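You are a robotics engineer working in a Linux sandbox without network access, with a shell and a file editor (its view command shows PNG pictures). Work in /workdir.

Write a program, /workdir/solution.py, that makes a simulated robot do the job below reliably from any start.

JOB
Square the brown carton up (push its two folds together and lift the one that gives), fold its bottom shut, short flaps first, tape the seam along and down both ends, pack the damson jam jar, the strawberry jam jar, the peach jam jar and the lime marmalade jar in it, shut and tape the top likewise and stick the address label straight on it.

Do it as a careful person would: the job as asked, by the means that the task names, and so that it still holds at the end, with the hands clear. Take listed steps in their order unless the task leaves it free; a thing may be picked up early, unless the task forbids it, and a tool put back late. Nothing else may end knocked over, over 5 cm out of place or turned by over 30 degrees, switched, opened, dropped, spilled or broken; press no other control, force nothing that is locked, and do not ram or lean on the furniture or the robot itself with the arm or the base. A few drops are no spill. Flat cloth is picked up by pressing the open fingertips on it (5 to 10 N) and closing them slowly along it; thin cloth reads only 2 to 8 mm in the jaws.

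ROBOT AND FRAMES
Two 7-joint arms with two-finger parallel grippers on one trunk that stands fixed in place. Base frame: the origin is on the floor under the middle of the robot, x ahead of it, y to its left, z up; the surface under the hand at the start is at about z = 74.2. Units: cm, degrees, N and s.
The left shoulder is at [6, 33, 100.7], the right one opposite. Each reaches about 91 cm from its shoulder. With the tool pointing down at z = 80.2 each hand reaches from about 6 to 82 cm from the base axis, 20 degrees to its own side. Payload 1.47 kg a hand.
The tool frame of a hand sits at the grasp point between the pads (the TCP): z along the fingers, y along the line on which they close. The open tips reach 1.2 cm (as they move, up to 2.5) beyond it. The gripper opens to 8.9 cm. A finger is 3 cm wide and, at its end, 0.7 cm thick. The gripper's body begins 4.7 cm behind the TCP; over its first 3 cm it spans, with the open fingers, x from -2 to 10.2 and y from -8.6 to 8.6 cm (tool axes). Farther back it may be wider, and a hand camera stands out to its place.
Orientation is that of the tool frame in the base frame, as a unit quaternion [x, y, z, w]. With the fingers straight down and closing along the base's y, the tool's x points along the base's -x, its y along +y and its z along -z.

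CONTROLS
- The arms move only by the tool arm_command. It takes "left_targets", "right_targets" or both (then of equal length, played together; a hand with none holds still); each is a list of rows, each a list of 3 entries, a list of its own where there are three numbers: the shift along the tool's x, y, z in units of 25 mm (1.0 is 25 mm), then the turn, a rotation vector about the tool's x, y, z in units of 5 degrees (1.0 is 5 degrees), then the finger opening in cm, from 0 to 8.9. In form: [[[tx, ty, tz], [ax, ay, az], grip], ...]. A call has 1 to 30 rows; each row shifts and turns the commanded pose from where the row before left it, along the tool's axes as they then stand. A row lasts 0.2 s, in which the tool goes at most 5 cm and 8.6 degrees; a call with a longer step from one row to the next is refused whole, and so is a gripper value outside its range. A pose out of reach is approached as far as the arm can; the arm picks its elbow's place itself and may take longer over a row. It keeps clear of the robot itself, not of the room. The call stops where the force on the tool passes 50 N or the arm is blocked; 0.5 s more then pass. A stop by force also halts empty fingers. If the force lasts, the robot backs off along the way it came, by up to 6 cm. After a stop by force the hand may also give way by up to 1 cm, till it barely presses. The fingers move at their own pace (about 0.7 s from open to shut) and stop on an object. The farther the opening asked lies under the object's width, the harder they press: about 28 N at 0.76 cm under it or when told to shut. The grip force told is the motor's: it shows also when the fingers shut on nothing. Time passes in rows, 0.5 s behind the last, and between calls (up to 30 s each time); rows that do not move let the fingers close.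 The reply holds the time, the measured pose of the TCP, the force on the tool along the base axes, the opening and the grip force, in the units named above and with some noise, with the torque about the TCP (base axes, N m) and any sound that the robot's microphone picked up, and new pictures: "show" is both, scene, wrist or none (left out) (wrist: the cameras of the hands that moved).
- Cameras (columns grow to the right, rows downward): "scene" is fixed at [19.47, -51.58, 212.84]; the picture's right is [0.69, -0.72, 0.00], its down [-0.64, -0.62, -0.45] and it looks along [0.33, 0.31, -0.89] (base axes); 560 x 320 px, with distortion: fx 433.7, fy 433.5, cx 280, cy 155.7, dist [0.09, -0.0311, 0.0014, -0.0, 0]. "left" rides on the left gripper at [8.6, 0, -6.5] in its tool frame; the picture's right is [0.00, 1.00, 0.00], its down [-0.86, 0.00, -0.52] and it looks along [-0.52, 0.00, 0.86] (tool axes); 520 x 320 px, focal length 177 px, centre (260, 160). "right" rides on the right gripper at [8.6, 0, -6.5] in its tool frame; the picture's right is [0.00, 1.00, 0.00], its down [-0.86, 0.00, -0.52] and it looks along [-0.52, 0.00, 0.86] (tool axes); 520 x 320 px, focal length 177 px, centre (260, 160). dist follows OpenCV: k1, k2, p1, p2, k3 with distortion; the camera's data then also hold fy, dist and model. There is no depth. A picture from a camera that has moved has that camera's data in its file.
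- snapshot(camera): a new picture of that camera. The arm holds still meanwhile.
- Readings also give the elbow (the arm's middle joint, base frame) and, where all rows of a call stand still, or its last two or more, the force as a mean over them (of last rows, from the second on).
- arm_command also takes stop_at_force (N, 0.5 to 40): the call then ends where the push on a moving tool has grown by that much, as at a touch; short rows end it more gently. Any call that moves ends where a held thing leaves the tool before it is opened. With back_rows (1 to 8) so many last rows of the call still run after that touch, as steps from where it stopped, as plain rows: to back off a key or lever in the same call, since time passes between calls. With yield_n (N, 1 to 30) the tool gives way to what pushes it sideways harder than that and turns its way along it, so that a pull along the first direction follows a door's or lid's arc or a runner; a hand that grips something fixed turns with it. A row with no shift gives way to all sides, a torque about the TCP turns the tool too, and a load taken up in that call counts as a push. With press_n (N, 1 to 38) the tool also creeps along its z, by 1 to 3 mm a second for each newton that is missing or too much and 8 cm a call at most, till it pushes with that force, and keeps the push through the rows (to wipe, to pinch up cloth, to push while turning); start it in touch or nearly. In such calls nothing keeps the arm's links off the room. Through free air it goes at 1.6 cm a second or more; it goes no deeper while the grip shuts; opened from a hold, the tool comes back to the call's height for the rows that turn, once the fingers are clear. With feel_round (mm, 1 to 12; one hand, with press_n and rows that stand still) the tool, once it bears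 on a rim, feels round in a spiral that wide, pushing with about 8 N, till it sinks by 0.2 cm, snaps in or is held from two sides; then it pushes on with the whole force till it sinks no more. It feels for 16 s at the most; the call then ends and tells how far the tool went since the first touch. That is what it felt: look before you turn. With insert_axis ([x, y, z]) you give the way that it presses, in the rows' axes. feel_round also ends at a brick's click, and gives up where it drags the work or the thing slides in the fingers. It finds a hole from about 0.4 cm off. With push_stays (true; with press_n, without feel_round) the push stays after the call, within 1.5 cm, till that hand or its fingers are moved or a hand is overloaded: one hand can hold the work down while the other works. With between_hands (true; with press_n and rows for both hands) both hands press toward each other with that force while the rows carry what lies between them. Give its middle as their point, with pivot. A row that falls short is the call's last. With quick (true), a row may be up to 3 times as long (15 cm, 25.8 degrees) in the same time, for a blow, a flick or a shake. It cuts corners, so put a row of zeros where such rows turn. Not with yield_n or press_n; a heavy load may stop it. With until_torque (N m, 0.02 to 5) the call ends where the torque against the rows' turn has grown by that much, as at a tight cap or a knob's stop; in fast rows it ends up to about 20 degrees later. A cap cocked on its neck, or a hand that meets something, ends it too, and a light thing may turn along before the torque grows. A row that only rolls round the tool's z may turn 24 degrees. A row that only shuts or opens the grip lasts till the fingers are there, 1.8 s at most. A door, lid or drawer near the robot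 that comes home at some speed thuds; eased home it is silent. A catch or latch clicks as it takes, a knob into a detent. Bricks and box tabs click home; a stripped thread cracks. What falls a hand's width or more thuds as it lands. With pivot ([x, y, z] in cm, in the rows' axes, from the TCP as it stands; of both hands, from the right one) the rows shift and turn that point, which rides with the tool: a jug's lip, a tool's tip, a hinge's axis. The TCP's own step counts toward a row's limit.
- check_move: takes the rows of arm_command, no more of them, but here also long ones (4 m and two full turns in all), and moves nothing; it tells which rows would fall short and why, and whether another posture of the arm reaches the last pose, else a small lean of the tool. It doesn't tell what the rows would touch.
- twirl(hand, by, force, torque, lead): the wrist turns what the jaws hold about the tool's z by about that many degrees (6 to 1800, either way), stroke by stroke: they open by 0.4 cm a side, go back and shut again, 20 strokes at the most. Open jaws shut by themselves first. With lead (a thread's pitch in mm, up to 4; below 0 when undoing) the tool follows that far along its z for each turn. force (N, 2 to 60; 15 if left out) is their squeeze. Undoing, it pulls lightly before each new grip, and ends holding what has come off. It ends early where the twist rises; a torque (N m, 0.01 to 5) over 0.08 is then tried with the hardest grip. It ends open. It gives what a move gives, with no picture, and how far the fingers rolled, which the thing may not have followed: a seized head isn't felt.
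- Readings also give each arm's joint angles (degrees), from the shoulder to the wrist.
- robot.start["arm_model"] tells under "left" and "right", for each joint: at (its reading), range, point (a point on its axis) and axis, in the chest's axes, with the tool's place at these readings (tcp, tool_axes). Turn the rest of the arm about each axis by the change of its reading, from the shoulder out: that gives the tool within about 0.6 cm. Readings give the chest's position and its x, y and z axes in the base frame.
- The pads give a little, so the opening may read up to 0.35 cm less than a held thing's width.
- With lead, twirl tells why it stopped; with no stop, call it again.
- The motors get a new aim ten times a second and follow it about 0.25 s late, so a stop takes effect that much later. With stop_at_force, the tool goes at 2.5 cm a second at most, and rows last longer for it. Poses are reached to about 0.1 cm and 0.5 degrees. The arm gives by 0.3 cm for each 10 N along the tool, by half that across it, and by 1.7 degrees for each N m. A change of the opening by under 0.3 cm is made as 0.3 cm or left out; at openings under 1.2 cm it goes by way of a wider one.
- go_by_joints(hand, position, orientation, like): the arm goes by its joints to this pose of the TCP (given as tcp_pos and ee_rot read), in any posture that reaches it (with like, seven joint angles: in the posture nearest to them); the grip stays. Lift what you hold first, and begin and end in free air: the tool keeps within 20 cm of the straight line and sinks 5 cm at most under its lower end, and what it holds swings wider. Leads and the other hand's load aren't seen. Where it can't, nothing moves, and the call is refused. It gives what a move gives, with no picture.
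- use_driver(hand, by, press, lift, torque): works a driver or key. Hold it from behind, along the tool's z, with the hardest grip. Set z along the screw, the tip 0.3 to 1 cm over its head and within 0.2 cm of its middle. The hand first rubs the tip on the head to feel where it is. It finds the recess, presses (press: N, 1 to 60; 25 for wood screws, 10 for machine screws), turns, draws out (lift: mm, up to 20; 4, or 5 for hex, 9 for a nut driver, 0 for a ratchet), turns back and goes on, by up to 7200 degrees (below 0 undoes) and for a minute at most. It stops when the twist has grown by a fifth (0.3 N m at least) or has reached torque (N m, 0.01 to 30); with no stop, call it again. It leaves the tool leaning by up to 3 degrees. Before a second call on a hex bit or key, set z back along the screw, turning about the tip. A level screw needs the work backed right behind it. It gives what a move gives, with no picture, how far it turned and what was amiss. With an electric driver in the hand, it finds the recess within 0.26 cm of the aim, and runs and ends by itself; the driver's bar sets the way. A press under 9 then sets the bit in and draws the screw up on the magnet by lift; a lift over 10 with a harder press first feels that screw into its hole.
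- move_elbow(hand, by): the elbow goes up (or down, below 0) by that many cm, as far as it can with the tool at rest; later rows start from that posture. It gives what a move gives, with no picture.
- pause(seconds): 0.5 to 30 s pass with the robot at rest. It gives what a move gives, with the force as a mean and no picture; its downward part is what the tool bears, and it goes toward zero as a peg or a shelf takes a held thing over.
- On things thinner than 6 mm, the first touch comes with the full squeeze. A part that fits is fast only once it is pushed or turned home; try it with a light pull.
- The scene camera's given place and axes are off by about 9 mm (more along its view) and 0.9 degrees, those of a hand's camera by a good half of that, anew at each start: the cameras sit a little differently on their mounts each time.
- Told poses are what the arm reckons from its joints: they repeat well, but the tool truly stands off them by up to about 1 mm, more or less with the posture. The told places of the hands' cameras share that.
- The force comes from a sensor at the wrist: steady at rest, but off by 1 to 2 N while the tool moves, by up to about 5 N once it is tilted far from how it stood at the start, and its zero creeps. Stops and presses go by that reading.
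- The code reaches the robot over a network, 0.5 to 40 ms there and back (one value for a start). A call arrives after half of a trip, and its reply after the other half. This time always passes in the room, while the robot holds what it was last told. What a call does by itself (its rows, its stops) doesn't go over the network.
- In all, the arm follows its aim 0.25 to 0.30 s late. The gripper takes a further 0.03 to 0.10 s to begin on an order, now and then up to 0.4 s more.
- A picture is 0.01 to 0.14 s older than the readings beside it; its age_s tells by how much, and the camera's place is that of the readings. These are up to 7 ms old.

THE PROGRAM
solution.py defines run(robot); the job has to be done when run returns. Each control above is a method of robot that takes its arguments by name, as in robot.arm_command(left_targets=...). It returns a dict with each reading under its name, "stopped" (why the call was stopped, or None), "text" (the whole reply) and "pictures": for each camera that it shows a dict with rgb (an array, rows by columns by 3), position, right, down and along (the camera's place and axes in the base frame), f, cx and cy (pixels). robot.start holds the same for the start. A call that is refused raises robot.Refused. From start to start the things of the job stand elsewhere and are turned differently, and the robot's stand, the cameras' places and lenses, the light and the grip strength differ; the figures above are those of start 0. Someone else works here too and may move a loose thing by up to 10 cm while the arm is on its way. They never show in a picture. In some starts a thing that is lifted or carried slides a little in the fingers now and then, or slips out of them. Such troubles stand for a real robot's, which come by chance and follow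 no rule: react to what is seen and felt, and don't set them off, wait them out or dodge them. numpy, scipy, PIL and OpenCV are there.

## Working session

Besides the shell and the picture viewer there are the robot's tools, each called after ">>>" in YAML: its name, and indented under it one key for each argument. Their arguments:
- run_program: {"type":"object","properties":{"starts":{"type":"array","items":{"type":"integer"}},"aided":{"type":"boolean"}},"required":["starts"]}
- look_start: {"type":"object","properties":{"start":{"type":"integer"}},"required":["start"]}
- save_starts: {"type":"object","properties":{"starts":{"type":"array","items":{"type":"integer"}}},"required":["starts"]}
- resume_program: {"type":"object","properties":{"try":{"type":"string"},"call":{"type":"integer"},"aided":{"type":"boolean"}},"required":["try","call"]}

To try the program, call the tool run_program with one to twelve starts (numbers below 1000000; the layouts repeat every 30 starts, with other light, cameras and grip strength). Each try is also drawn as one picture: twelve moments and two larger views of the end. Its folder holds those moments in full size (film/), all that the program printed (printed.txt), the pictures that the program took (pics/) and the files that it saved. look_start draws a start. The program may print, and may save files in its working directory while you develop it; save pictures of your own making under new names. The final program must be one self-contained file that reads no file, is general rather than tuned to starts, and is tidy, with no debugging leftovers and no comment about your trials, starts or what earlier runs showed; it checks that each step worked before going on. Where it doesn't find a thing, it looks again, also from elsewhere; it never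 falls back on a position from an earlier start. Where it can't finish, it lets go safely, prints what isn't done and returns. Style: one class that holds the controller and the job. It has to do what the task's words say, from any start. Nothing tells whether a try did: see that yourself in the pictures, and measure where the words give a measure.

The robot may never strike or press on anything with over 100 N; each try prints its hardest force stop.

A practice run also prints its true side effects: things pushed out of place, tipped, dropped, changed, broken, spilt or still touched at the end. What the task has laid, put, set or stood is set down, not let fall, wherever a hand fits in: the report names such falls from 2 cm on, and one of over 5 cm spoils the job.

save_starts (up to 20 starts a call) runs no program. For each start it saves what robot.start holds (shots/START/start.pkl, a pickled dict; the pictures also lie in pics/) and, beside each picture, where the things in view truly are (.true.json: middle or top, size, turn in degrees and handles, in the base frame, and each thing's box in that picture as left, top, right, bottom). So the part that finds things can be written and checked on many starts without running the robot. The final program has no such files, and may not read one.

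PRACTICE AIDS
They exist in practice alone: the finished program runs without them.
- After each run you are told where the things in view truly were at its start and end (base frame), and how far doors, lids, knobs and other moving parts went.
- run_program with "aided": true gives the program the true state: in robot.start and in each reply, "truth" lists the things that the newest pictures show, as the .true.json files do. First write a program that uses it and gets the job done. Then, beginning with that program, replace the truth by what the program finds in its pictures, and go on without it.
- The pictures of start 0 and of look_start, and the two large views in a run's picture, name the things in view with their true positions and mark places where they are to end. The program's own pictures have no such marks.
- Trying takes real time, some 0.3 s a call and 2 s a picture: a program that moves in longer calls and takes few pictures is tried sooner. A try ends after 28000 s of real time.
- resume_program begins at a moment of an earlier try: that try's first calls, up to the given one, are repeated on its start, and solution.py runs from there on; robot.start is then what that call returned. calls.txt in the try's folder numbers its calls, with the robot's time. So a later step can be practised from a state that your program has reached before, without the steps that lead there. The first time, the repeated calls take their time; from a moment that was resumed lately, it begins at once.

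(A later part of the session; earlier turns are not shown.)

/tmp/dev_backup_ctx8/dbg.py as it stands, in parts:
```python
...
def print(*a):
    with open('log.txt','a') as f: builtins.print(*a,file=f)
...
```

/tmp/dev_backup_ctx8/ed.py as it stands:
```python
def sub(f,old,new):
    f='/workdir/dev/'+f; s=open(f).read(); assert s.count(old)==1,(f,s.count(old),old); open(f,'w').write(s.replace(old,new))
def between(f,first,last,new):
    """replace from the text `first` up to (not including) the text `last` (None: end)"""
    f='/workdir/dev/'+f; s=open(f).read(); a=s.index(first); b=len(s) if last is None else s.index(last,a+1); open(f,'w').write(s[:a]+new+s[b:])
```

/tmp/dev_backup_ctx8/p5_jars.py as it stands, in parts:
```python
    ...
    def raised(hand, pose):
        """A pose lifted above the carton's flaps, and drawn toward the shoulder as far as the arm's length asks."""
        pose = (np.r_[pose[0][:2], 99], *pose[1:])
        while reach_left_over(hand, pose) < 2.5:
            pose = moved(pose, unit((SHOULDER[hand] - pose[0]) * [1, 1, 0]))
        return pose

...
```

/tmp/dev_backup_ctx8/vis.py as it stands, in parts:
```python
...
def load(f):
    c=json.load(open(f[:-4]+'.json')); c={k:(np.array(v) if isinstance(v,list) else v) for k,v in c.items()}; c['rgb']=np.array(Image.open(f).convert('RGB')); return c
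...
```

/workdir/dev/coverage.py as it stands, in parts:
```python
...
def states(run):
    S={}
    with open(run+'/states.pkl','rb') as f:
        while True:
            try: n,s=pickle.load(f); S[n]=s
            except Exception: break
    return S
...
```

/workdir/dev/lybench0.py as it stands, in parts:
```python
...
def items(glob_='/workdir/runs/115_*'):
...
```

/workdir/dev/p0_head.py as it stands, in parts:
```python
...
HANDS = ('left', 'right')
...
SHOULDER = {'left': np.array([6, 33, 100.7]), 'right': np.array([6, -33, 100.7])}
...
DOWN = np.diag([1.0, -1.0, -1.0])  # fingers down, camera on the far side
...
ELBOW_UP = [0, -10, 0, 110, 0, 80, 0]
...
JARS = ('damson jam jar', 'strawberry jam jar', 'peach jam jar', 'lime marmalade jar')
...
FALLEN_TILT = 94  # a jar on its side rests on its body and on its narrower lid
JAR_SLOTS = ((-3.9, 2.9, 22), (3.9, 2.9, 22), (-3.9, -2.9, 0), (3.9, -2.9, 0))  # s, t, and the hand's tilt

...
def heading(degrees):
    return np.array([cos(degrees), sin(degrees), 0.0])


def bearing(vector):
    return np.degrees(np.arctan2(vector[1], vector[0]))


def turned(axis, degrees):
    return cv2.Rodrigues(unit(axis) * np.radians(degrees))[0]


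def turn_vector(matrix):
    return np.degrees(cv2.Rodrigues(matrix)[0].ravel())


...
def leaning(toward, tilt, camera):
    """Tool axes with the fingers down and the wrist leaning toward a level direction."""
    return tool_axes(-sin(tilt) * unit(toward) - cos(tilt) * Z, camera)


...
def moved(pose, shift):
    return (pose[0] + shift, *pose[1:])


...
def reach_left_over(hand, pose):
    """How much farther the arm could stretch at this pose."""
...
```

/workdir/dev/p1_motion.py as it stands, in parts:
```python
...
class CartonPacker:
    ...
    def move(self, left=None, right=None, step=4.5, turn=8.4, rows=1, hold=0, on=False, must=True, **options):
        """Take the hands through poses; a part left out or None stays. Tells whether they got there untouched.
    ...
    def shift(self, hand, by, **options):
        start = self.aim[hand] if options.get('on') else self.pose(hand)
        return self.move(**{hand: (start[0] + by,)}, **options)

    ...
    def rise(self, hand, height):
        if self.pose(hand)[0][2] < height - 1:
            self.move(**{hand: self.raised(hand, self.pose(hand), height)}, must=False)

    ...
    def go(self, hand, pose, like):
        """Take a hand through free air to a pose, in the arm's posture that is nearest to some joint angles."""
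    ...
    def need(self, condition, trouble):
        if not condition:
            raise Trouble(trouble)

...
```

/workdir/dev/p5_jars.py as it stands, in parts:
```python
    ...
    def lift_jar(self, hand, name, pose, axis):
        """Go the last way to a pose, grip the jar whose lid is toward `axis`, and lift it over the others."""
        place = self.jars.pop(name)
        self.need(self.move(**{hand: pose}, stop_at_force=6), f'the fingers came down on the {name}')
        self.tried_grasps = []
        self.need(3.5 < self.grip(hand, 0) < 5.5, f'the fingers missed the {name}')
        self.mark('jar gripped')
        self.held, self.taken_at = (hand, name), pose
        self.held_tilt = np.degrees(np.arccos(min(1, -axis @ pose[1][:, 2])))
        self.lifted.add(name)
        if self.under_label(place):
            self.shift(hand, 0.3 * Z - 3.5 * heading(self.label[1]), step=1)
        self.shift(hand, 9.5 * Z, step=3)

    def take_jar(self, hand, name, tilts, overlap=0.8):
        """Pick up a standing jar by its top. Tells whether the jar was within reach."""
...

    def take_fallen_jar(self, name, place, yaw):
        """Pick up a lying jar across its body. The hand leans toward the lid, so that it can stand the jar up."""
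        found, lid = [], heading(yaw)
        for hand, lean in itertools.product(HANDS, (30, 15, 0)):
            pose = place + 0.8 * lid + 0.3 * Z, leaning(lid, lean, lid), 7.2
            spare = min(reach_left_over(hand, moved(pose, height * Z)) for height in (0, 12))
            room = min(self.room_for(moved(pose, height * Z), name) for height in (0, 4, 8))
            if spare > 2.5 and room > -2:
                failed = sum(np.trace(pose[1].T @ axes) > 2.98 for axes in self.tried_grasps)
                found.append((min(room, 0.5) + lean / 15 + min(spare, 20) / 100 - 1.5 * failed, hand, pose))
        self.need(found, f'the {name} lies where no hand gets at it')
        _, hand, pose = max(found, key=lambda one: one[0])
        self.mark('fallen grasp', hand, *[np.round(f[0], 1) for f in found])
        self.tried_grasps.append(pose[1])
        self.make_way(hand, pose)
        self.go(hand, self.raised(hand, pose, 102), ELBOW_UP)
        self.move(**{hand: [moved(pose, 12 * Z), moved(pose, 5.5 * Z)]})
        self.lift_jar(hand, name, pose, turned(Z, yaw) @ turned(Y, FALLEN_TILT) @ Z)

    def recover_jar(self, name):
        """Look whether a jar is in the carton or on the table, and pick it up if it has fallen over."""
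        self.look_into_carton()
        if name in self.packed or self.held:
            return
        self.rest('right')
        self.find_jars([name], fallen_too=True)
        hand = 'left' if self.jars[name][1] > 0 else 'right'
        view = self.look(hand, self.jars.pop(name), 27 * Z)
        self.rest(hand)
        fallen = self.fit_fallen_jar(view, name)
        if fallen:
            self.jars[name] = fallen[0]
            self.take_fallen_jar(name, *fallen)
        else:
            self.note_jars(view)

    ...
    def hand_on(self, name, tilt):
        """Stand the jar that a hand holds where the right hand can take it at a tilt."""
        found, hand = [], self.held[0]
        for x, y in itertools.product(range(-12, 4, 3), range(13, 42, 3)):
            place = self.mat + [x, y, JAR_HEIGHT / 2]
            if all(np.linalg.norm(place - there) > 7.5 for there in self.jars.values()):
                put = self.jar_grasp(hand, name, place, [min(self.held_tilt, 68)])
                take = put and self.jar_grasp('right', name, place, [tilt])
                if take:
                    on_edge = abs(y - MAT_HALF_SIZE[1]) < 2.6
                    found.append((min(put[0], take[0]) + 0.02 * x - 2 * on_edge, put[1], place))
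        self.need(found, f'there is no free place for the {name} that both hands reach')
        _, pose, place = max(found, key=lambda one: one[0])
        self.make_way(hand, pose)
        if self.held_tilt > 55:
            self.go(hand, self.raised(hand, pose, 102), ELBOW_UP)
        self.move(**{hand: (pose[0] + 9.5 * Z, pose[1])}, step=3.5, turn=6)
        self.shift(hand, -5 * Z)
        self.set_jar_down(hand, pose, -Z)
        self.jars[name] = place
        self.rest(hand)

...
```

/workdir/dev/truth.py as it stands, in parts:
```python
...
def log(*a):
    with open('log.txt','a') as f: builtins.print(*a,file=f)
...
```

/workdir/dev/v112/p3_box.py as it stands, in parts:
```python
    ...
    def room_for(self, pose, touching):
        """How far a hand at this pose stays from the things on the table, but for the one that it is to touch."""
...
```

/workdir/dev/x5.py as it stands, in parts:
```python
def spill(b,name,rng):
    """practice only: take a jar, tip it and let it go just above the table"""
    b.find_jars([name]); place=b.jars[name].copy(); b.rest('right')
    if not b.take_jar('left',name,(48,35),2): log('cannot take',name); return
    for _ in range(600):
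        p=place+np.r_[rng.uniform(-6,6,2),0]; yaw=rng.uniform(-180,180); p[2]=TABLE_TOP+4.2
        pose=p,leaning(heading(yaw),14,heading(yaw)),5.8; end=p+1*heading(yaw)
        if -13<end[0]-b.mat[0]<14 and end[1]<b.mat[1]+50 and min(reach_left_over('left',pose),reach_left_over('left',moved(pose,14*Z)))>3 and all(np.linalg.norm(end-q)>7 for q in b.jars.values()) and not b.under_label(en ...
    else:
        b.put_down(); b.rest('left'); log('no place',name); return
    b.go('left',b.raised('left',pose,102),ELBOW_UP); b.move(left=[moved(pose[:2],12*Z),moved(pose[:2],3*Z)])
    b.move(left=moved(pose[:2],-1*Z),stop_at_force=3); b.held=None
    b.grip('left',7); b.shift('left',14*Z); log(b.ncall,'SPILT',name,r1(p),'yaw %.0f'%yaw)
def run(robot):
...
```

>>> run_program:
  starts: [1001,1002,1003,1004]
  aided: true

```text
start 1001: the program ran to its end; ended at 1004 s after 556 calls; force stops 0; side effects: none; picture: runs/116_start1001/film.png
truly, at the start (base frame, cm): brown carton middle [69.3, -24.0, 74.4], turned -77.0 degrees; damson jam jar middle [58.6, -0.4, 77.1], turned 26.0 degrees; brown carton inside top [65.5, -24.9, 81.5], turned -77.0 degrees; strawberry jam jar middle [60.3, 17.1, 77.1], turned 13.0 degrees; peach jam jar middle [71.0, 18.0, 77.1], turned -95.0 degrees; lime marmalade jar middle [58.6, 8.1, 77.1], turned 110.0 degrees; address label middle [71.2, 2.6, 81.5], turned -87.0 degrees; brown carton left bottom flap middle [61.1, -22.8, 75.0], turned to 0.0 degrees (shut 90.0, open 0.0); brown carton front bottom flap middle [61.4, -25.9, 74.4], turned to 0.0 degrees (shut 90.0, open 0.0); brown carton left wall middle [68.6, -21.1, 75.0], turned to 2.0 degrees (shut 90.0, open 0.0); label feeder middle [73.8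, 2.7, 77.7], turned -87.0 degrees; brown carton back bottom flap middle [64.6, -39.5, 75.3], turned to 0.0 degrees (shut 90.0, open 0.0); brown carton left top flap middle [76.2, -19.3, 75.0], turned to 0.0 degrees (shut 90.0, open 0.0)
truly, at the end (base frame, cm): brown carton middle [69.1, -19.3, 78.9], turned -46.0 degrees; damson jam jar middle [62.9, -19.4, 78.0], turned 102.0 degrees; brown carton inside top [63.9, -24.3, 75.0], turned -46.0 degrees; strawberry jam jar middle [69.5, -25.8, 78.0], turned 71.0 degrees; peach jam jar middle [65.5, -29.8, 78.0], turned -26.0 degrees; lime marmalade jar middle [58.8, -22.8, 78.0], turned 58.0 degrees; address label middle [71.2, 2.6, 81.5], turned -87.0 degrees; brown carton back top flap middle [57.5, -30.8, 86.5], turned to -33.1 degrees (shut 90.0, open 0.0); brown carton left top flap middle [56.8, -17.0, 86.7], turned to -1.4 degrees (shut 90.0, open 0.0); brown carton right top flap middle [71.2, -31.7, 86.7], turned to -1.4 degrees (shut 90.0, open 0.0); brown carton back wall middle [58.9, -29.5, 78.9], turned to 90.9 degrees (shut 90.0, open 0.0); brown carton front top flap middle [70.2, -18.1, 86.7], turned to -27.2 degrees (shut 90.0, open 0.0); brown carton left wall middle [56.9, -17.1, 78.9], turned to 89.1 degrees (shut 90.0, open 0.0); brown carton right wall middle [71.1, -31.6, 78.9], turned to 89.1 degrees (shut 90.0, open 0.0); brown carton back bottom flap middle [61.5, -27.0, 74.4], turned to 90.0 degrees (shut 90.0, open 0.0); brown carton left bottom flap middle [59.4, -19.6, 74.7], turned to 89.6 degrees (shut 90.0, open 0.0)
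truly, parts that move: brown carton left bottom flap turns from 90 (shut) to 0 (open) degrees: 0 at the start, 0 to 104 on the way, 89.6 at the end; brown carton front bottom flap turns from 90 (shut) to 0 (open) degrees: 0 at the start, 0 to 90.3 on the way, 90 at the end; brown carton left wall turns from 90 (shut) to 0 (open) degrees: 2 at the start, 2 to 135 on the way, 89.1 at the end; brown carton back bottom flap turns from 90 (shut) to 0 (open) degrees: 0 at the start, -0.7 to 90.3 on the way, 90 at the end; brown carton left top flap turns from 90 (shut) to 0 (open) degrees: 0 at the start, -3.4 to 0 on the way, -1.4 at the end; brown carton front top flap turns from 90 (shut) to 0 (open) degrees: 0 at the start, -62.5 to 1.1 on the way, -27.2 at the end; brown carton back wall turns from 90 (shut) to 0 (open) degrees: 178 at the start, 45 to 178 on the way, 90.9 at the end; brown carton back top flap turns from 90 (shut) to 0 (open) degrees: 0 at the start, -60.1 to 2.2 on the way, -33.1 at the end

start 1002: the program ran to its end; ended at 1064 s after 590 calls; force stops 0; side effects: none; picture: runs/116_start1002/film.png
truly, at the start (base frame, cm): brown carton middle [60.9, -15.5, 74.4], turned -66.0 degrees; damson jam jar middle [54.4, 24.7, 77.1], turned -80.0 degrees; brown carton inside top [57.3, -17.1, 81.5], turned -66.0 degrees; strawberry jam jar middle [55.7, 6.3, 77.1], turned 39.0 degrees; peach jam jar middle [66.1, 25.8, 77.1], turned 80.0 degrees; lime marmalade jar middle [58.2, 15.3, 77.1], turned -108.0 degrees; address label middle [74.0, 12.6, 81.5], turned -83.0 degrees; brown carton front bottom flap middle [53.5, -18.8, 74.4], turned to 0.0 degrees (shut 90.0, open 0.0); brown carton back bottom flap middle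 [59.2, -31.5, 75.3], turned to 0.0 degrees (shut 90.0, open 0.0); brown carton left bottom flap middle [52.6, -15.9, 75.0], turned to 0.0 degrees (shut 90.0, open 0.0); brown carton back wall middle [66.6, -28.2, 75.3], turned to 178.0 degrees (shut 90.0, open 0.0); brown carton left wall middle [59.7, -12.7, 75.0], turned to 2.0 degrees (shut 90.0, open 0.0); brown carton left top flap middle [66.7, -9.5, 75.0], turned to 0.0 degrees (shut 90.0, open 0.0); brown carton front top flap middle [68.3, -12.1, 74.4], turned to 0.0 degrees (shut 90.0, open 0.0); brown carton back top flap middle [74.0, -24.9, 75.3], turned to 0.0 degrees (shut 90.0, open 0.0); red tape gun middle [67.9, -52.4, 76.9], turned 3.0 degrees
truly, at the end (base frame, cm): brown carton middle [65.0, -12.6, 78.9], turned -40.0 degrees; damson jam jar middle [59.3, -13.0, 78.0], turned -150.0 degrees; brown carton inside top [60.3, -18.1, 75.0], turned -40.0 degrees; strawberry jam jar middle [65.9, -19.1, 78.0], turned -38.0 degrees; peach jam jar middle [55.1, -16.8, 78.0], turned 95.0 degrees; lime marmalade jar middle [62.3, -22.9, 78.0], turned -130.0 degrees; address label middle [74.0, 12.6, 81.5], turned -83.0 degrees; brown carton back top flap middle [54.7, -25.3, 86.5], turned to -32.4 degrees (shut 90.0, open 0.0); brown carton right top flap middle [68.3, -24.9, 86.7], turned to -1.5 degrees (shut 90.0, open 0.0); brown carton left top flap middle [52.6, -11.6, 86.7], turned to -1.4 degrees (shut 90.0, open 0.0); brown carton back wall middle [56.0, -23.8, 78.9], turned to 91.7 degrees (shut 90.0, open 0.0); brown carton front top flap middle [66.0, -11.4, 86.7], turned to -26.9 degrees (shut 90.0, open 0.0); brown carton right wall middle [68.2, -24.8, 78.9], turned to 88.3 degrees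 (shut 90.0, open 0.0); brown carton left wall middle [52.7, -11.7, 78.9], turned to 88.3 degrees (shut 90.0, open 0.0); brown carton back bottom flap middle [58.3, -21.1, 74.4], turned to 90.0 degrees (shut 90.0, open 0.0)
truly, parts that move: brown carton front bottom flap turns from 90 (shut) to 0 (open) degrees: 0 at the start, 0 to 90.3 on the way, 90 at the end; brown carton back bottom flap turns from 90 (shut) to 0 (open) degrees: 0 at the start, -2.3 to 90.3 on the way, 90 at the end; brown carton left bottom flap turns from 90 (shut) to 0 (open) degrees: 0 at the start, 0 to 101.5 on the way, 89.6 at the end; brown carton back wall turns from 90 (shut) to 0 (open) degrees: 178 at the start, 45 to 178 on the way, 91.7 at the end; brown carton left wall turns from 90 (shut) to 0 (open) degrees: 2 at the start, 2 to 135 on the way, 88.3 at the end; brown carton left top flap turns from 90 (shut) to 0 (open) degrees: 0 at the start, -2.9 to 0 on the way, -1.4 at the end; brown carton front top flap turns from 90 (shut) to 0 (open) degrees: 0 at the start, -62 to 1.1 on the way, -26.9 at the end; brown carton back top flap turns from 90 (shut) to 0 (open) degrees: 0 at the start, -59 to 2.4 on the way, -32.4 at the end

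start 1003: the program ran to its end; ended at 1144 s after 642 calls; force stops 0; side effects: none; picture: runs/116_start1003/film.png
truly, at the start (base frame, cm): damson jam jar middle [61.7, 13.0, 77.1], turned 1.0 degrees; brown carton inside top [65.8, -18.0, 81.5], turned -103.0 degrees; strawberry jam jar middle [60.1, 1.7, 77.1], turned -1.0 degrees; peach jam jar middle [82.0, 19.8, 77.1], turned -85.0 degrees; lime marmalade jar middle [69.1, 6.0, 77.1], turned -88.0 degrees; address label middle [79.7, 7.4, 81.5], turned -88.0 degrees; brown carton back bottom flap middle [58.7, -30.7, 75.3], turned to 0.0 degrees (shut 90.0, open 0.0); brown carton front bottom flap middle [61.7, -17.0, 74.4], turned to 0.0 degrees (shut 90.0, open 0.0); brown carton left bottom flap middle [62.8, -14.2, 75.0], turned to 0.0 degrees (shut 90.0, open 0.0); brown carton back wall middle [66.6, -32.5, 75.3], turned to 178.0 degrees (shut 90.0, open 0.0); brown carton left wall middle [70.3, -15.9, 75.0], turned to 2.0 degrees (shut 90.0, open 0.0); brown carton back top flap middle [74.5, -34.3, 75.3], turned to 0.0 degrees (shut 90.0, open 0.0); brown carton front top flap middle [77.6, -20.6, 74.4], turned to 0.0 degrees (shut 90.0, open 0.0); brown carton left top flap middle [77.9, -17.6, 75.0], turned to 0.0 degrees (shut 90.0, open 0.0); red tape gun middle [72.9, -53.5, 76.9], turned 6.0 degrees
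truly, at the end (base frame, cm): brown carton middle [68.3, -17.3, 78.9], turned -45.0 degrees; damson jam jar middle [61.9, -16.9, 78.0], turned 19.0 degrees; brown carton inside top [63.2, -22.4, 75.0], turned -45.0 degrees; strawberry jam jar middle [68.6, -23.8, 78.0], turned 72.0 degrees; peach jam jar middle [57.8, -21.0, 78.0], turned -65.0 degrees; lime marmalade jar middle [65.1, -28.0, 78.0], turned -126.0 degrees; address label middle [79.7, 7.4, 81.5], turned -88.0 degrees; brown carton back top flap middle [56.8, -28.9, 86.5], turned to -33.0 degrees (shut 90.0, open 0.0); brown carton left top flap middle [56.0, -15.1, 86.7], turned to -1.4 degrees (shut 90.0, open 0.0); brown carton right top flap middle [70.5, -29.7, 86.7], turned to -1.4 degrees (shut 90.0, open 0.0); brown carton back wall middle [58.2, -27.5, 78.9], turned to 90.6 degrees (shut 90.0, open 0.0); brown carton front top flap middle [69.5, -16.2, 86.7], turned to -27.2 degrees (shut 90.0, open 0.0); brown carton left wall middle [56.1, -15.2, 78.9], turned to 89.4 degrees (shut 90.0, open 0.0); brown carton right wall middle [70.4, -29.7, 78.9], turned to 89.4 degrees (shut 90.0, open 0.0); brown carton back bottom flap middle [60.7, -25.0, 74.4], turned to 90.0 degrees (shut 90.0, open 0.0)
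truly, parts that move: brown carton back bottom flap turns from 90 (shut) to 0 (open) degrees: 0 at the start, -2.1 to 90.3 on the way, 90 at the end; brown carton front bottom flap turns from 90 (shut) to 0 (open) degrees: 0 at the start, -0.4 to 90.3 on the way, 90 at the end; brown carton left bottom flap turns from 90 (shut) to 0 (open) degrees: 0 at the start, 0 to 101.9 on the way, 89.6 at the end; brown carton back wall turns from 90 (shut) to 0 (open) degrees: 178 at the start, 45 to 178 on the way, 90.6 at the end; brown carton left wall turns from 90 (shut) to 0 (open) degrees: 2 at the start, 2 to 135 on the way, 89.4 at the end; brown carton back top flap turns from 90 (shut) to 0 (open) degrees: 0 at the start, -59.9 to 2.2 on the way, -33 at the end; brown carton front top flap turns from 90 (shut) to 0 (open) degrees: 0 at the start, -62.6 to 1.2 on the way, -27.2 at the end; brown carton left top flap turns from 90 (shut) to 0 (open) degrees: 0 at the start, -2.7 to 0 on the way, -1.4 at the end

start 1004: the program ran to its end; ended at 1011 s after 566 calls; force stops 0; side effects: jp lime is still touched; picture: runs/116_start1004/film.png
truly, at the start (base frame, cm): brown carton middle [50.9, -15.9, 74.4], turned -62.0 degrees; damson jam jar middle [49.4, 19.8, 77.1], turned 87.0 degrees; brown carton inside top [47.4, -17.7, 81.5], turned -62.0 degrees; strawberry jam jar middle [58.0, 26.3, 77.1], turned 88.0 degrees; peach jam jar middle [46.0, 11.2, 77.1], turned -12.0 degrees; lime marmalade jar middle [54.8, 11.4, 77.1], turned -114.0 degrees; address label middle [66.0, 13.0, 81.5], turned -90.0 degrees; brown carton left bottom flap middle [42.6, -16.9, 75.0], turned to 0.0 degrees (shut 90.0, open 0.0); brown carton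 front bottom flap middle [43.7, -19.7, 74.4], turned to 0.0 degrees (shut 90.0, open 0.0); brown carton left wall middle [49.5, -13.2, 75.0], turned to 2.0 degrees (shut 90.0, open 0.0); brown carton left top flap middle [56.3, -9.6, 75.0], turned to 0.0 degrees (shut 90.0, open 0.0); brown carton front top flap middle [58.1, -12.1, 74.4], turned to 0.0 degrees (shut 90.0, open 0.0); brown carton back bottom flap middle [50.3, -32.1, 75.3], turned to 0.0 degrees (shut 90.0, open 0.0); label feeder middle [68.6, 13.0, 77.7], turned -90.0 degrees; brown carton back wall middle [57.5, -28.2, 75.3], turned to 178.0 degrees (shut 90.0, open 0.0); brown carton right bottom flap middle [52.1, -34.5, 74.6], turned to -0.0 degrees (shut 90.0, open 0.0)
truly, at the end (base frame, cm): brown carton middle [64.1, -10.5, 78.9], turned -37.0 degrees; damson jam jar middle [57.9, -11.4, 78.0], turned 78.0 degrees; brown carton inside top [59.8, -16.2, 75.0], turned -37.0 degrees; strawberry jam jar middle [65.3, -17.0, 78.0], turned 66.0 degrees; peach jam jar middle [54.6, -15.8, 78.0], turned 8.0 degrees; lime marmalade jar middle [6.6, -22.1, 121.1], turned -104.0 degrees; address label middle [66.0, 13.0, 81.5], turned -90.0 degrees; brown carton back top flap middle [54.2, -23.6, 86.5], turned to -33.9 degrees (shut 90.0, open 0.0); brown carton right top flap middle [68.0, -22.5, 86.7], turned to -1.5 degrees (shut 90.0, open 0.0); brown carton left top flap middle [51.6, -10.0, 86.7], turned to -1.5 degrees (shut 90.0, open 0.0); brown carton back wall middle [55.4, -22.0, 78.9], turned to 90.3 degrees (shut 90.0, open 0.0); red tape gun middle [57.7, -50.8, 76.9], turned 0.0 degrees; brown carton front top flap middle [65.1, -9.2, 86.7], turned to -27.2 degrees (shut 90.0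, open 0.0); brown carton right wall middle [67.9, -22.4, 78.9], turned to 89.7 degrees (shut 90.0, open 0.0); brown carton left wall middle [51.6, -10.1, 78.9], turned to 89.7 degrees (shut 90.0, open 0.0); brown carton back bottom flap middle [57.6, -19.1, 74.4], turned to 90.0 degrees (shut 90.0, open 0.0)
truly, parts that move: brown carton left bottom flap turns from 90 (shut) to 0 (open) degrees: 0 at the start, 0 to 103.1 on the way, 89.6 at the end; brown carton front bottom flap turns from 90 (shut) to 0 (open) degrees: 0 at the start, 0 to 90.3 on the way, 90 at the end; brown carton left wall turns from 90 (shut) to 0 (open) degrees: 2 at the start, 2 to 134.7 on the way, 89.7 at the end; brown carton left top flap turns from 90 (shut) to 0 (open) degrees: 0 at the start, -1.5 to 0 on the way, -1.5 at the end; brown carton front top flap turns from 90 (shut) to 0 (open) degrees: 0 at the start, -62.6 to 1.3 on the way, -27.2 at the end; brown carton back bottom flap turns from 90 (shut) to 0 (open) degrees: 0 at the start, 0 to 90.3 on the way, 90 at the end; brown carton back wall turns from 90 (shut) to 0 (open) degrees: 178 at the start, 45.3 to 178 on the way, 90.3 at the end; brown carton right bottom flap turns from 90 (shut) to 0 (open) degrees: -0 at the start, -0 to 103.9 on the way, 89.7 at the end
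```

```bash
cd /workdir && cat > dev/f.sh <<'E'
#!/bin/bash
cd /workdir; for r in runs/$1_*; do echo "== $r"; sed -n '/DONE opening/,$p' $r/log.txt | grep "SPILT\|TROUBLE\|PACKED\|FAILED\|!!\|fallen\|no place\|cannot\|worse" | grep -v "on purpose" | sed 's/ L\[.*//; s/ jam jar//; s/ marmalade jar//' | cut -c1-${2:-150}; done
E
chmod +x dev/f.sh; dev/f.sh 116 260
```

```text
== runs/116_start1001
317 SPILT damson [59.7,-1.8,78.2] yaw -129
328 fit fallen damson [ 57.63  -3.46 228.67] 0.66
334 fit fallen damson [ 57.63  -3.37 231.36] 0.79
334 fallen grasp right 2.6 1.6 0.6 2.7 1.7 0.6
  !! 341 go_by_joints the robot refused a move (it found no way there; nothing moved)
  !! 342 go_by_joints the robot refused a move (it found no way there; nothing moved)
  !! 343 go_by_joints the robot refused a move (it found no way there; nothing moved)
373 PACKED damson
379 TROUBLE the fingers missed the strawberry
396 fit fallen strawberry [65.42 11.2   5.26] 0.2
412 PACKED strawberry
  !! 421 go_by_joints the robot refused a move (it found no way there; nothing moved)
  !! 422 go_by_joints the robot refused a move (it found no way there; nothing moved)
  !! 423 go_by_joints the robot refused a move (it found no way there; nothing moved)
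434 SPILT peach [68.5,16.1,78.2] yaw 159
445 fit fallen peach [ 66.53  16.73 156.42] 0.79
451 fit fallen peach [ 66.64  16.9  159.59] 0.78
451 fallen grasp left 2.7 1.7 0.6
481 PACKED peach
494 SPILT lime [60.0,12.8,78.2] yaw -108
511 fit fallen lime [ 59.29  10.68 252.97] 0.76
511 fallen grasp right 1.8 0.4 -0.7 1.8 0.3 -0.8
  !! 519 go_by_joints the robot refused a move (it found no way there; nothing moved)
  !! 520 go_by_joints the robot refused a move (it found no way there; nothing moved)
  !! 521 go_by_joints the robot refused a move (it found no way there; nothing moved)
551 PACKED lime
== runs/116_start1002
324 SPILT damson [56.4,23.7,78.2] yaw 135
335 fit fallen damson [ 54.91  25.9  138.24] 0.64
341 fit fallen damson [ 55.14  25.86 136.88] 0.71
341 fallen grasp left 2.7 1.7 0.7
372 PACKED damson
385 SPILT strawberry [57.4,8.4,78.2] yaw -175
396 fit fallen strawberry [ 55.49   7.84 187.56] 0.85
402 fit fallen strawberry [ 55.47   7.88 185.89] 0.86
402 fallen grasp left 2.7 1.7 0.7 2.7 1.6 0.6
  !! 409 go_by_joints the robot refused a move (it found no way there; nothing moved)
434 PACKED strawberry
447 SPILT peach [65.5,27.5,78.2] yaw 103
458 fit fallen peach [64.96 29.56 99.49] 0.82
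464 fit fallen peach [ 64.96  29.71 100.57] 0.81
464 fallen grasp left 2.6 1.6 0.6
  !! 471 go_by_joints the robot refused a move (it found no way there; nothing moved)
  !! 472 go_by_joints the robot refused a move (it found no way there; nothing moved)
  !! 473 go_by_joints the robot refused a move (it found no way there; nothing moved)
504 PACKED peach
517 SPILT lime [54.0,15.7,78.2] yaw 2
528 fit fallen lime [ 55.57  15.44 361.63] 0.87
534 fit fallen lime [55.57 15.43  1.64] 0.91
534 fallen grasp left 1.9 0.9 0.7
537 TROUBLE the fingers came down on the lime
548 fit fallen lime [55.58 15.41  1.97] 0.84
554 fit fallen lime [55.53 15.43  1.13] 0.9
554 fallen grasp left 0.4 0.9 0.7
585 PACKED lime
== runs/116_start1003
361 SPILT damson [65.3,12.3,78.2] yaw 76
372 fit fallen damson [66.37 14.48 72.01] 0.65
378 fit fallen damson [66.41 14.4  73.11] 0.77
378 fallen grasp left 2.6 1.0 -0.3
  !! 385 go_by_joints the robot refused a move (it found no way there; nothing moved)
  !! 386 go_by_joints the robot refused a move (it found no way there; nothing moved)
  !! 387 go_by_joints the robot refused a move (it found no way there; nothing moved)
418 PACKED damson
431 SPILT strawberry [59.7,5.8,78.2] yaw -57
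442 fit fallen strawberry [ 60.42   4.6  303.65] 0.8
448 fit fallen strawberry [ 60.31   4.85 305.45] 0.86
448 fallen grasp right 0.5 0.6 1.3 0.5 0.5
  !! 456 go_by_joints the robot refused a move (it found no way there; nothing moved)
  !! 457 go_by_joints the robot refused a move (it found no way there; nothing moved)
  !! 458 go_by_joints the robot refused a move (it found no way there; nothing moved)
488 PACKED strawberry
  !! 497 go_by_joints the robot refused a move (it found no way there; nothing moved)
  !! 498 go_by_joints the robot refused a move (it found no way there; nothing moved)
  !! 499 go_by_joints the robot refused a move (it found no way there; nothing moved)
510 SPILT peach [76.8,22.2,78.2] yaw 141
521 fit fallen peach [ 76.56  22.24 145.83] 0.84
527 fit fallen peach [ 76.62  22.36 140.08] 0.8
527 fallen grasp left 2.6 1.6
  !! 534 go_by_joints the robot refused a move (it found no way there; nothing moved)
  !! 535 go_by_joints the robot refused a move (it found no way there; nothing moved)
  !! 536 go_by_joints the robot refused a move (it found no way there; nothing moved)
566 PACKED peach
579 SPILT lime [65.8,10.2,78.2] yaw 118
590 fit fallen lime [ 64.66  12.21 120.51] 0.76
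596 fit fallen lime [ 64.71  12.25 119.62] 0.79
596 fallen grasp left 2.7 1.6 0.6
  !! 603 go_by_joints the robot refused a move (it found no way there; nothing moved)
  !! 604 go_by_joints the robot refused a move (it found no way there; nothing moved)
  !! 605 go_by_joints the robot refused a move (it found no way there; nothing moved)
637 PACKED lime
== runs/116_start1004
323 SPILT damson [50.4,20.9,78.2] yaw -82
334 fit fallen damson [ 51.06  18.47 283.34] 0.64
340 fit fallen damson [ 51.13  18.61 279.84] 0.66
340 fallen grasp left 1.6 1.4 0.6 1.5 1.2 0.4
371 PACKED damson
384 SPILT strawberry [54.3,29.3,78.2] yaw 18
401 fit fallen strawberry [56.86 28.75 13.28] 0.85
401 fallen grasp left 2.6 1.6 0.7
432 PACKED strawberry
  !! 439 stopped in row 4 (left hand): the held thing left the tool; the commanded pose is now the measured one [] [[46, -3, -13, 157, 16, -8, -13], [-2, -13, -1, 102, 0, 91, -3]]
439 TROUBLE the peach slipped out of the fingers
456 fit fallen peach [46.71 11.72 68.22] 0.11
472 PACKED peach
485 SPILT lime [51.9,10.9,78.2] yaw 173
496 fit fallen lime [ 50.21  12.62 168.84] 0.72
502 fit fallen lime [ 50.06  12.66 168.64] 0.76
502 fallen grasp left 2.7 1.7 0.7 2.6 1.6 0.6
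  !! 509 go_by_joints the robot refused a move (it found no way there; nothing moved)
  !! 510 go_by_joints the robot refused a move (it found no way there; nothing moved)
  !! 511 go_by_joints the robot refused a move (it found no way there; nothing moved)
  !! 512  ['left hand out of reach, approached as far as the arm can: row 9 (row 9: joint 7 at its end (1 is at the shoulder); short by 0.0 cm and 7.0 degrees)'] [[-44, 83, 130, 123, -88, 111, -175], [-5, -13, 0, 102, 0, 90, -4]]
  !! 513  ["left hand out of reach, approached as far as the arm can: row 24 (row 24: the arm would meet the robot's body; short by 0.2 cm and 7.0 degrees)"] [[-19, 72, 116, 96, -57, 156, -175], [-5, -13, 0, 102, 0, 90, -4]]
  !! 515  ['left hand out of reach, approached as far as the arm can: row 10 (row 10: joint 2, 7 at its end (1 is at the shoulder); short by 0.2 cm and 5.0 degrees)'] [[-20, 117, 117, 106, 27, 143, -175], [-5, -13, 0, 102, 0, 90, -4]]
  !! 519  ['left hand out of reach, approached as far as the arm can: row 9 (row 9: joint 3, 7 at its end (1 is at the shoulder); short by 0.8 cm and 6.0 degrees)'] [[19, 103, 175, 50, -31, 135, -175], [-5, -13, 0, 102, 0, 90, -4]]
519 TROUBLE a hand could not reach its place
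  !! 524 go_by_joints the robot refused a move (it found no way there; nothing moved)
  !! 525 go_by_joints the robot refused a move (it found no way there; nothing moved)
  !! 526 go_by_joints the robot refused a move (it found no way there; nothing moved)
  !! 528  ["left hand out of reach, approached as far as the arm can: row 22 (row 22: the arm would meet the robot's body; short by 0.1 cm and 4.0 degrees)"] [[30, 88, 131, 72, -29, 155, -175], [3, -10, 17, 108, -2, 65, 21]]
  !! 530  ['left hand out of reach, approached as far as the arm can: row 7 (row 7: joint 2, 7 at its end (1 is at the shoulder); short by 0.3 cm and 5.0 degrees)'] [[17, 117, 131, 96, 14, 144, -175], [3, -10, 17, 108, -2, 65, 21]]
  !! 534  ['left hand out of reach, approached as far as the arm can: row 2 (row 2: the arm would meet the other arm; short by 0.8 cm and 4.0 degrees)'] [[19, 112, 133, 85, 10, 92, -175], [3, -10, 17, 108, -2, 65, 21]]
534 TROUBLE a hand could not reach its place
  !! 539 go_by_joints the robot refused a move (it found no way there; nothing moved)
  !! 540 go_by_joints the robot refused a move (it found no way there; nothing moved)
  !! 541 go_by_joints the robot refused a move (it found no way there; nothing moved)
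  !! 542  ['left hand out of reach, approached as far as the arm can: row 21 (row 21: the arm would meet the other arm; short by 1.4 cm and 5.0 degrees)'] [[13, 82, 97, 93, -1, 92, -112], [3, -10, 17, 108, -3, 64, 21]]
  !! 543  ['left hand out of reach, approached as far as the arm can: row 4 (row 4: the arm would meet the other arm; short by 0.7 cm and 7.0 degrees)'] [[12, 75, 94, 91, 0, 95, -99], [3, -10, 17, 108, -3, 64, 21]]
  !! 544  ['left hand out of reach, approached as far as the arm can: row 16 (row 16: joint 2, 7 at its end (1 is at the shoulder); short by 0.4 cm and 8.0 degrees)'] [[37, 117, 151, 83, -49, 127, -175], [3, -10, 17, 108, -3, 64, 21]]
  !! 548  ['left hand out of reach, approached as far as the arm can: row 2 (row 2: joint 2, 7 at its end (1 is at the shoulder); short by 1.8 cm and 6.0 degrees)'] [[40, 117, 158, 81, -56, 87, -175], [3, -10, 17, 108, -3, 64, 21]]
548 TROUBLE a hand could not reach its place
  !! 553 go_by_joints the robot refused a move (it found no way there; nothing moved)
  !! 554 go_by_joints the robot refused a move (it found no way there; nothing moved)
  !! 555 go_by_joints the robot refused a move (it found no way there; nothing moved)
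  !! 556  ['left hand out of reach, approached as far as the arm can: row 5 (row 5: the arm would meet the other arm; short by 2.2 cm and 7.0 degrees)'] [[35, 102, 139, 84, -48, 87, -156], [2, -10, 17, 108, -2, 65, 21]]
  !! 557  ['left hand out of reach, approached as far as the arm can: row 1 (row 1: the arm would meet the other arm; short by 1.7 cm and 6.0 degrees)'] [[35, 102, 139, 84, -48, 87, -156], [2, -10, 17, 108, -2, 65, 21]]
  !! 558  ['left hand out of reach, approached as far as the arm can: row 1 (row 1: the arm would meet the other arm; short by 1.1 cm and 6.0 degrees)'] [[35, 102, 139, 84, -48, 87, -156], [2, -10, 17, 108, -2, 65, 21]]
  !! 562  ['left hand out of reach, approached as far as the arm can: row 2 (row 2: the arm would meet the other arm; short by 0.5 cm and 2.0 degrees)'] [[31, 101, 141, 85, -52, 86, -161], [2, -10, 17, 108, -2, 65, 21]]
562 TROUBLE a hand could not reach its place
562 FAILED lime a hand could not reach its place
  !! 563  ['left hand out of reach, approached as far as the arm can: row 1 (row 1: the arm would meet the other arm; short by 2.4 cm and 6.0 degrees)'] [[31, 101, 141, 85, -52, 86, -161], [2, -10, 17, 108, -2, 65, 21]]
worse a hand could not reach its place
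```

```bash
cd /workdir && python3 - <<'E'
exec(open('/workdir/dev/ed.py').read())
between('p5_jars.py','    def take_fallen_jar','    def recover_jar','''    def take_fallen_jar(self, name, place, yaw):
        """Pick up a lying jar across its body.

        The wrist leans toward the lid, so that the jar can be stood up; with the camera on that side it can't lean far.
        """
        found, lid = [], heading(yaw)
        for hand, (camera, lean, ease) in itertools.product(HANDS, FALLEN_GRASPS):
            pose = place + 0.8 * lid + 0.3 * Z, leaning(lid, lean, camera * lid), 7.2
            twist = abs((bearing(camera * lid) - bearing(place - SHOULDER[hand]) + 180) % 360 - 180)
            spare = min(reach_left_over(hand, moved(pose, height * Z)) for height in (0, 12))
            room = min(self.room_for(moved(pose, height * Z), name) for height in (0, 4, 8))
            if twist < 135 and spare > 2.5 and room > -2:
                failed = sum(np.trace(pose[1].T @ axes) > 2.98 for axes in self.tried_grasps)
                found.append((2 * min(room, 0.8) + ease - twist / 200 - 2 * failed, hand, pose))
        self.need(found, f'the {name} lies where no hand gets at it')
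        _, hand, pose = max(found, key=lambda one: one[0])
        self.mark('fallen grasp', hand, turn_vector(pose[1] @ DOWN), *[np.round(f[0], 1) for f in found])
        self.tried_grasps.append(pose[1])
        self.make_way(hand, pose)
        self.move(**{hand: [self.raised(hand, pose, 99), moved(pose, 12 * Z), moved(pose, 5.5 * Z)]})
        self.lift_jar(hand, name, pose, turned(Z, yaw) @ turned(Y, FALLEN_TILT) @ Z)
        self.rise(hand, 99)

''')
sub('p0_head.py',"JAR_SLOTS =","""FALLEN_GRASPS = ((1, 30, 2), (-1, 60, 2), (1, 15, 1), (-1, 45, 1), (1, 0, 0))  # the camera's side, the lean, its merit
JAR_SLOTS =""")
sub('p5_jars.py',"np.degrees(np.arccos(min(1, -axis @ pose[1][:, 2])))","bearing([-axis @ pose[1][:, 2], axis @ pose[1][:, 0]])")
sub('p5_jars.py',"[min(self.held_tilt, 68)]","[np.clip(self.held_tilt, -38, 68)]")
sub('p5_jars.py','''        if self.held_tilt > 55:
            self.go(hand, self.raised(hand, pose, 102), ELBOW_UP)
        self.move(**{hand: (pose[0] + 9.5 * Z, pose[1])}, step=3.5, turn=6)
        self.shift(hand, -5 * Z)
''','''        self.move(**{hand: self.raised(hand, pose[:2], self.pose(hand)[0][2])}, step=3.5, turn=6)
        self.move(**{hand: moved(pose[:2], 4.5 * Z)})
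''')
E
cat > dev/lyfeas.py <<'E'
# how often a grasp and a hand-on place exist for a jar lying at random near where it stood
exec(open('/workdir/dev/kv.py').read())
from collections import Counter
from multiprocessing import Pool
class Stop(Exception): pass
class F(Off):
    def mark(s,*a): pass
    def make_way(s,hand,pose): s.got=hand,pose; raise Stop()
def one(run):
    fh=open(run+'/states.pkl','rb'); S=[]
    try:
        while 1: S.append(pickle.load(fh)[1])
    except EOFError: pass
    rng=np.random.default_rng(1); out=[]
    for a,b in zip(S,S[1:]):
        if not a['held'] and b['held'] and b['held'][1] in JARS:
            name=b['held'][1]
            for _ in range(3):
                o=F(); o.__dict__.update(pickle.loads(pickle.dumps(b))); o.held=None; o.tried_grasps=[]
                p=b['taken_at'][0]+6*np.sqrt(rng.uniform())*heading(rng.uniform(0,360)); p[2]=77.1; yaw=rng.uniform(-180,180)
                if any(np.linalg.norm(p-q)<5.5 for q in o.jars.values()) or p[0]<o.mat[0]-17 or all(abs([o.u,o.v]@(p-o.middle))<[13.5,10.5]): continue
                if o.label and all(abs((p-o.label[0]-2.6*heading(o.label[1]))@turned(Z,o.label[1]))[:2]<[8.7,8.8]): continue
                o.jars[name]=p
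                try: o.take_fallen_jar(name,p,yaw)
                except Trouble: out.append('no grasp'); continue
                except Stop: pass
                hand,pose=o.got; room=min(o.room_for(moved(pose,h*Z),name) for h in(0,4,8)); o.jars.pop(name); o.held=hand,name; o.tried_grasps=[]; axis=turned(Z,yaw)@turned(Y,94)@Z
                o.held_tilt=bearing([-axis @ pose[1][:, 2], axis @ pose[1][:, 0]])
                try: o.hand_on(name,22 if len(o.packed)<2 else 0)
                except Trouble: out.append('no place %s %d'%(hand,round(o.held_tilt))); continue
                except Stop: out.append('ok %s %d'%(hand,round(o.held_tilt)) if room>-0.8 else 'tight')
    return out
R=[r for rs in Pool().map(one,sorted(glob.glob('/workdir/runs/113_*')+glob.glob('/workdir/runs/111_*'))) for r in rs]; print(len(R),sorted(Counter(R).items()))
E
time python3 dev/lyfeas.py
```

```text
393 [('no grasp', 26), ('no place left -34', 12), ('no place right -34', 1), ('ok left -34', 142), ('ok left -49', 2), ('ok left 64', 35), ('ok left 79', 34), ('ok left 94', 46), ('ok right -34', 5), ('ok right -49', 1), ('ok right 64', 4), ('ok right 79', 12), ('ok right 94', 6), ('tight', 67)]
real	0m50.589s
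user	1m34.968s
sys	0m0.148s
```

```bash
cd /workdir && python3 - <<'E'
exec(open('/workdir/dev/ed.py').read())
sub('p5_jars.py',"-38, 68","-22, 68")
sub('p5_jars.py',"camera * lid), 7.2","camera * lid), 6.6")
sub('p0_head.py',"(1, 15, 1), (-1, 45, 1), (1, 0, 0))  # the camera's side, the lean, its merit","(1, 15, 1), (1, 0, 0))  # the camera's side, the hand's lean, and the merit")
s=open('/workdir/dev/x5.py').read()
s=s.replace("""        pose=p,leaning(heading(yaw),14,heading(yaw)),5.8; end=p+1*heading(yaw)
""","""        pose=p,leaning(heading(yaw),14,heading(yaw)),5.8; end=p+1*heading(yaw)
        if abs(yaw)>125: continue
""").replace("""    b.go('left',b.raised('left',pose,102),ELBOW_UP); b.move(left=[moved(pose[:2],12*Z),moved(pose[:2],3*Z)])
""","""    b.rise('left',99); b.move(left=[b.raised('left',pose[:2],99),moved(pose[:2],12*Z),moved(pose[:2],3*Z)])
""")
# half of the jars are laid with the lid toward the robot: taken upright from above, set down with the hand lying back
s=s.replace("""    if not b.take_jar('left',name,(48,35),2): log('cannot take',name); return
""","""    back=rng.uniform()<0.5
    if not b.take_jar('left',name,(0,) if back else (48,35),2): log('cannot take',name); return
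""").replace("        if abs(yaw)>125: continue\n","        if abs(yaw)>(70 if back else 125): continue\n        if back: pose=p+0.5*Z,leaning(-heading(yaw),62,heading(yaw)),5.8; end=p-1*heading(yaw)\n").replace("'yaw %.0f'%yaw","'yaw %.0f'%(yaw+180*back)")
open('/workdir/dev/x5.py','w').write(s)
E
python3 dev/lyfeas.py; dev/b.sh dev/x5.py
```

```text
393 [('no grasp', 23), ('no place right -34', 1), ('ok left -34', 157), ('ok left 64', 39), ('ok left 79', 37), ('ok left 94', 47), ('ok right -34', 5), ('ok right 64', 4), ('ok right 79', 11), ('ok right 94', 6), ('tight', 63)]
```

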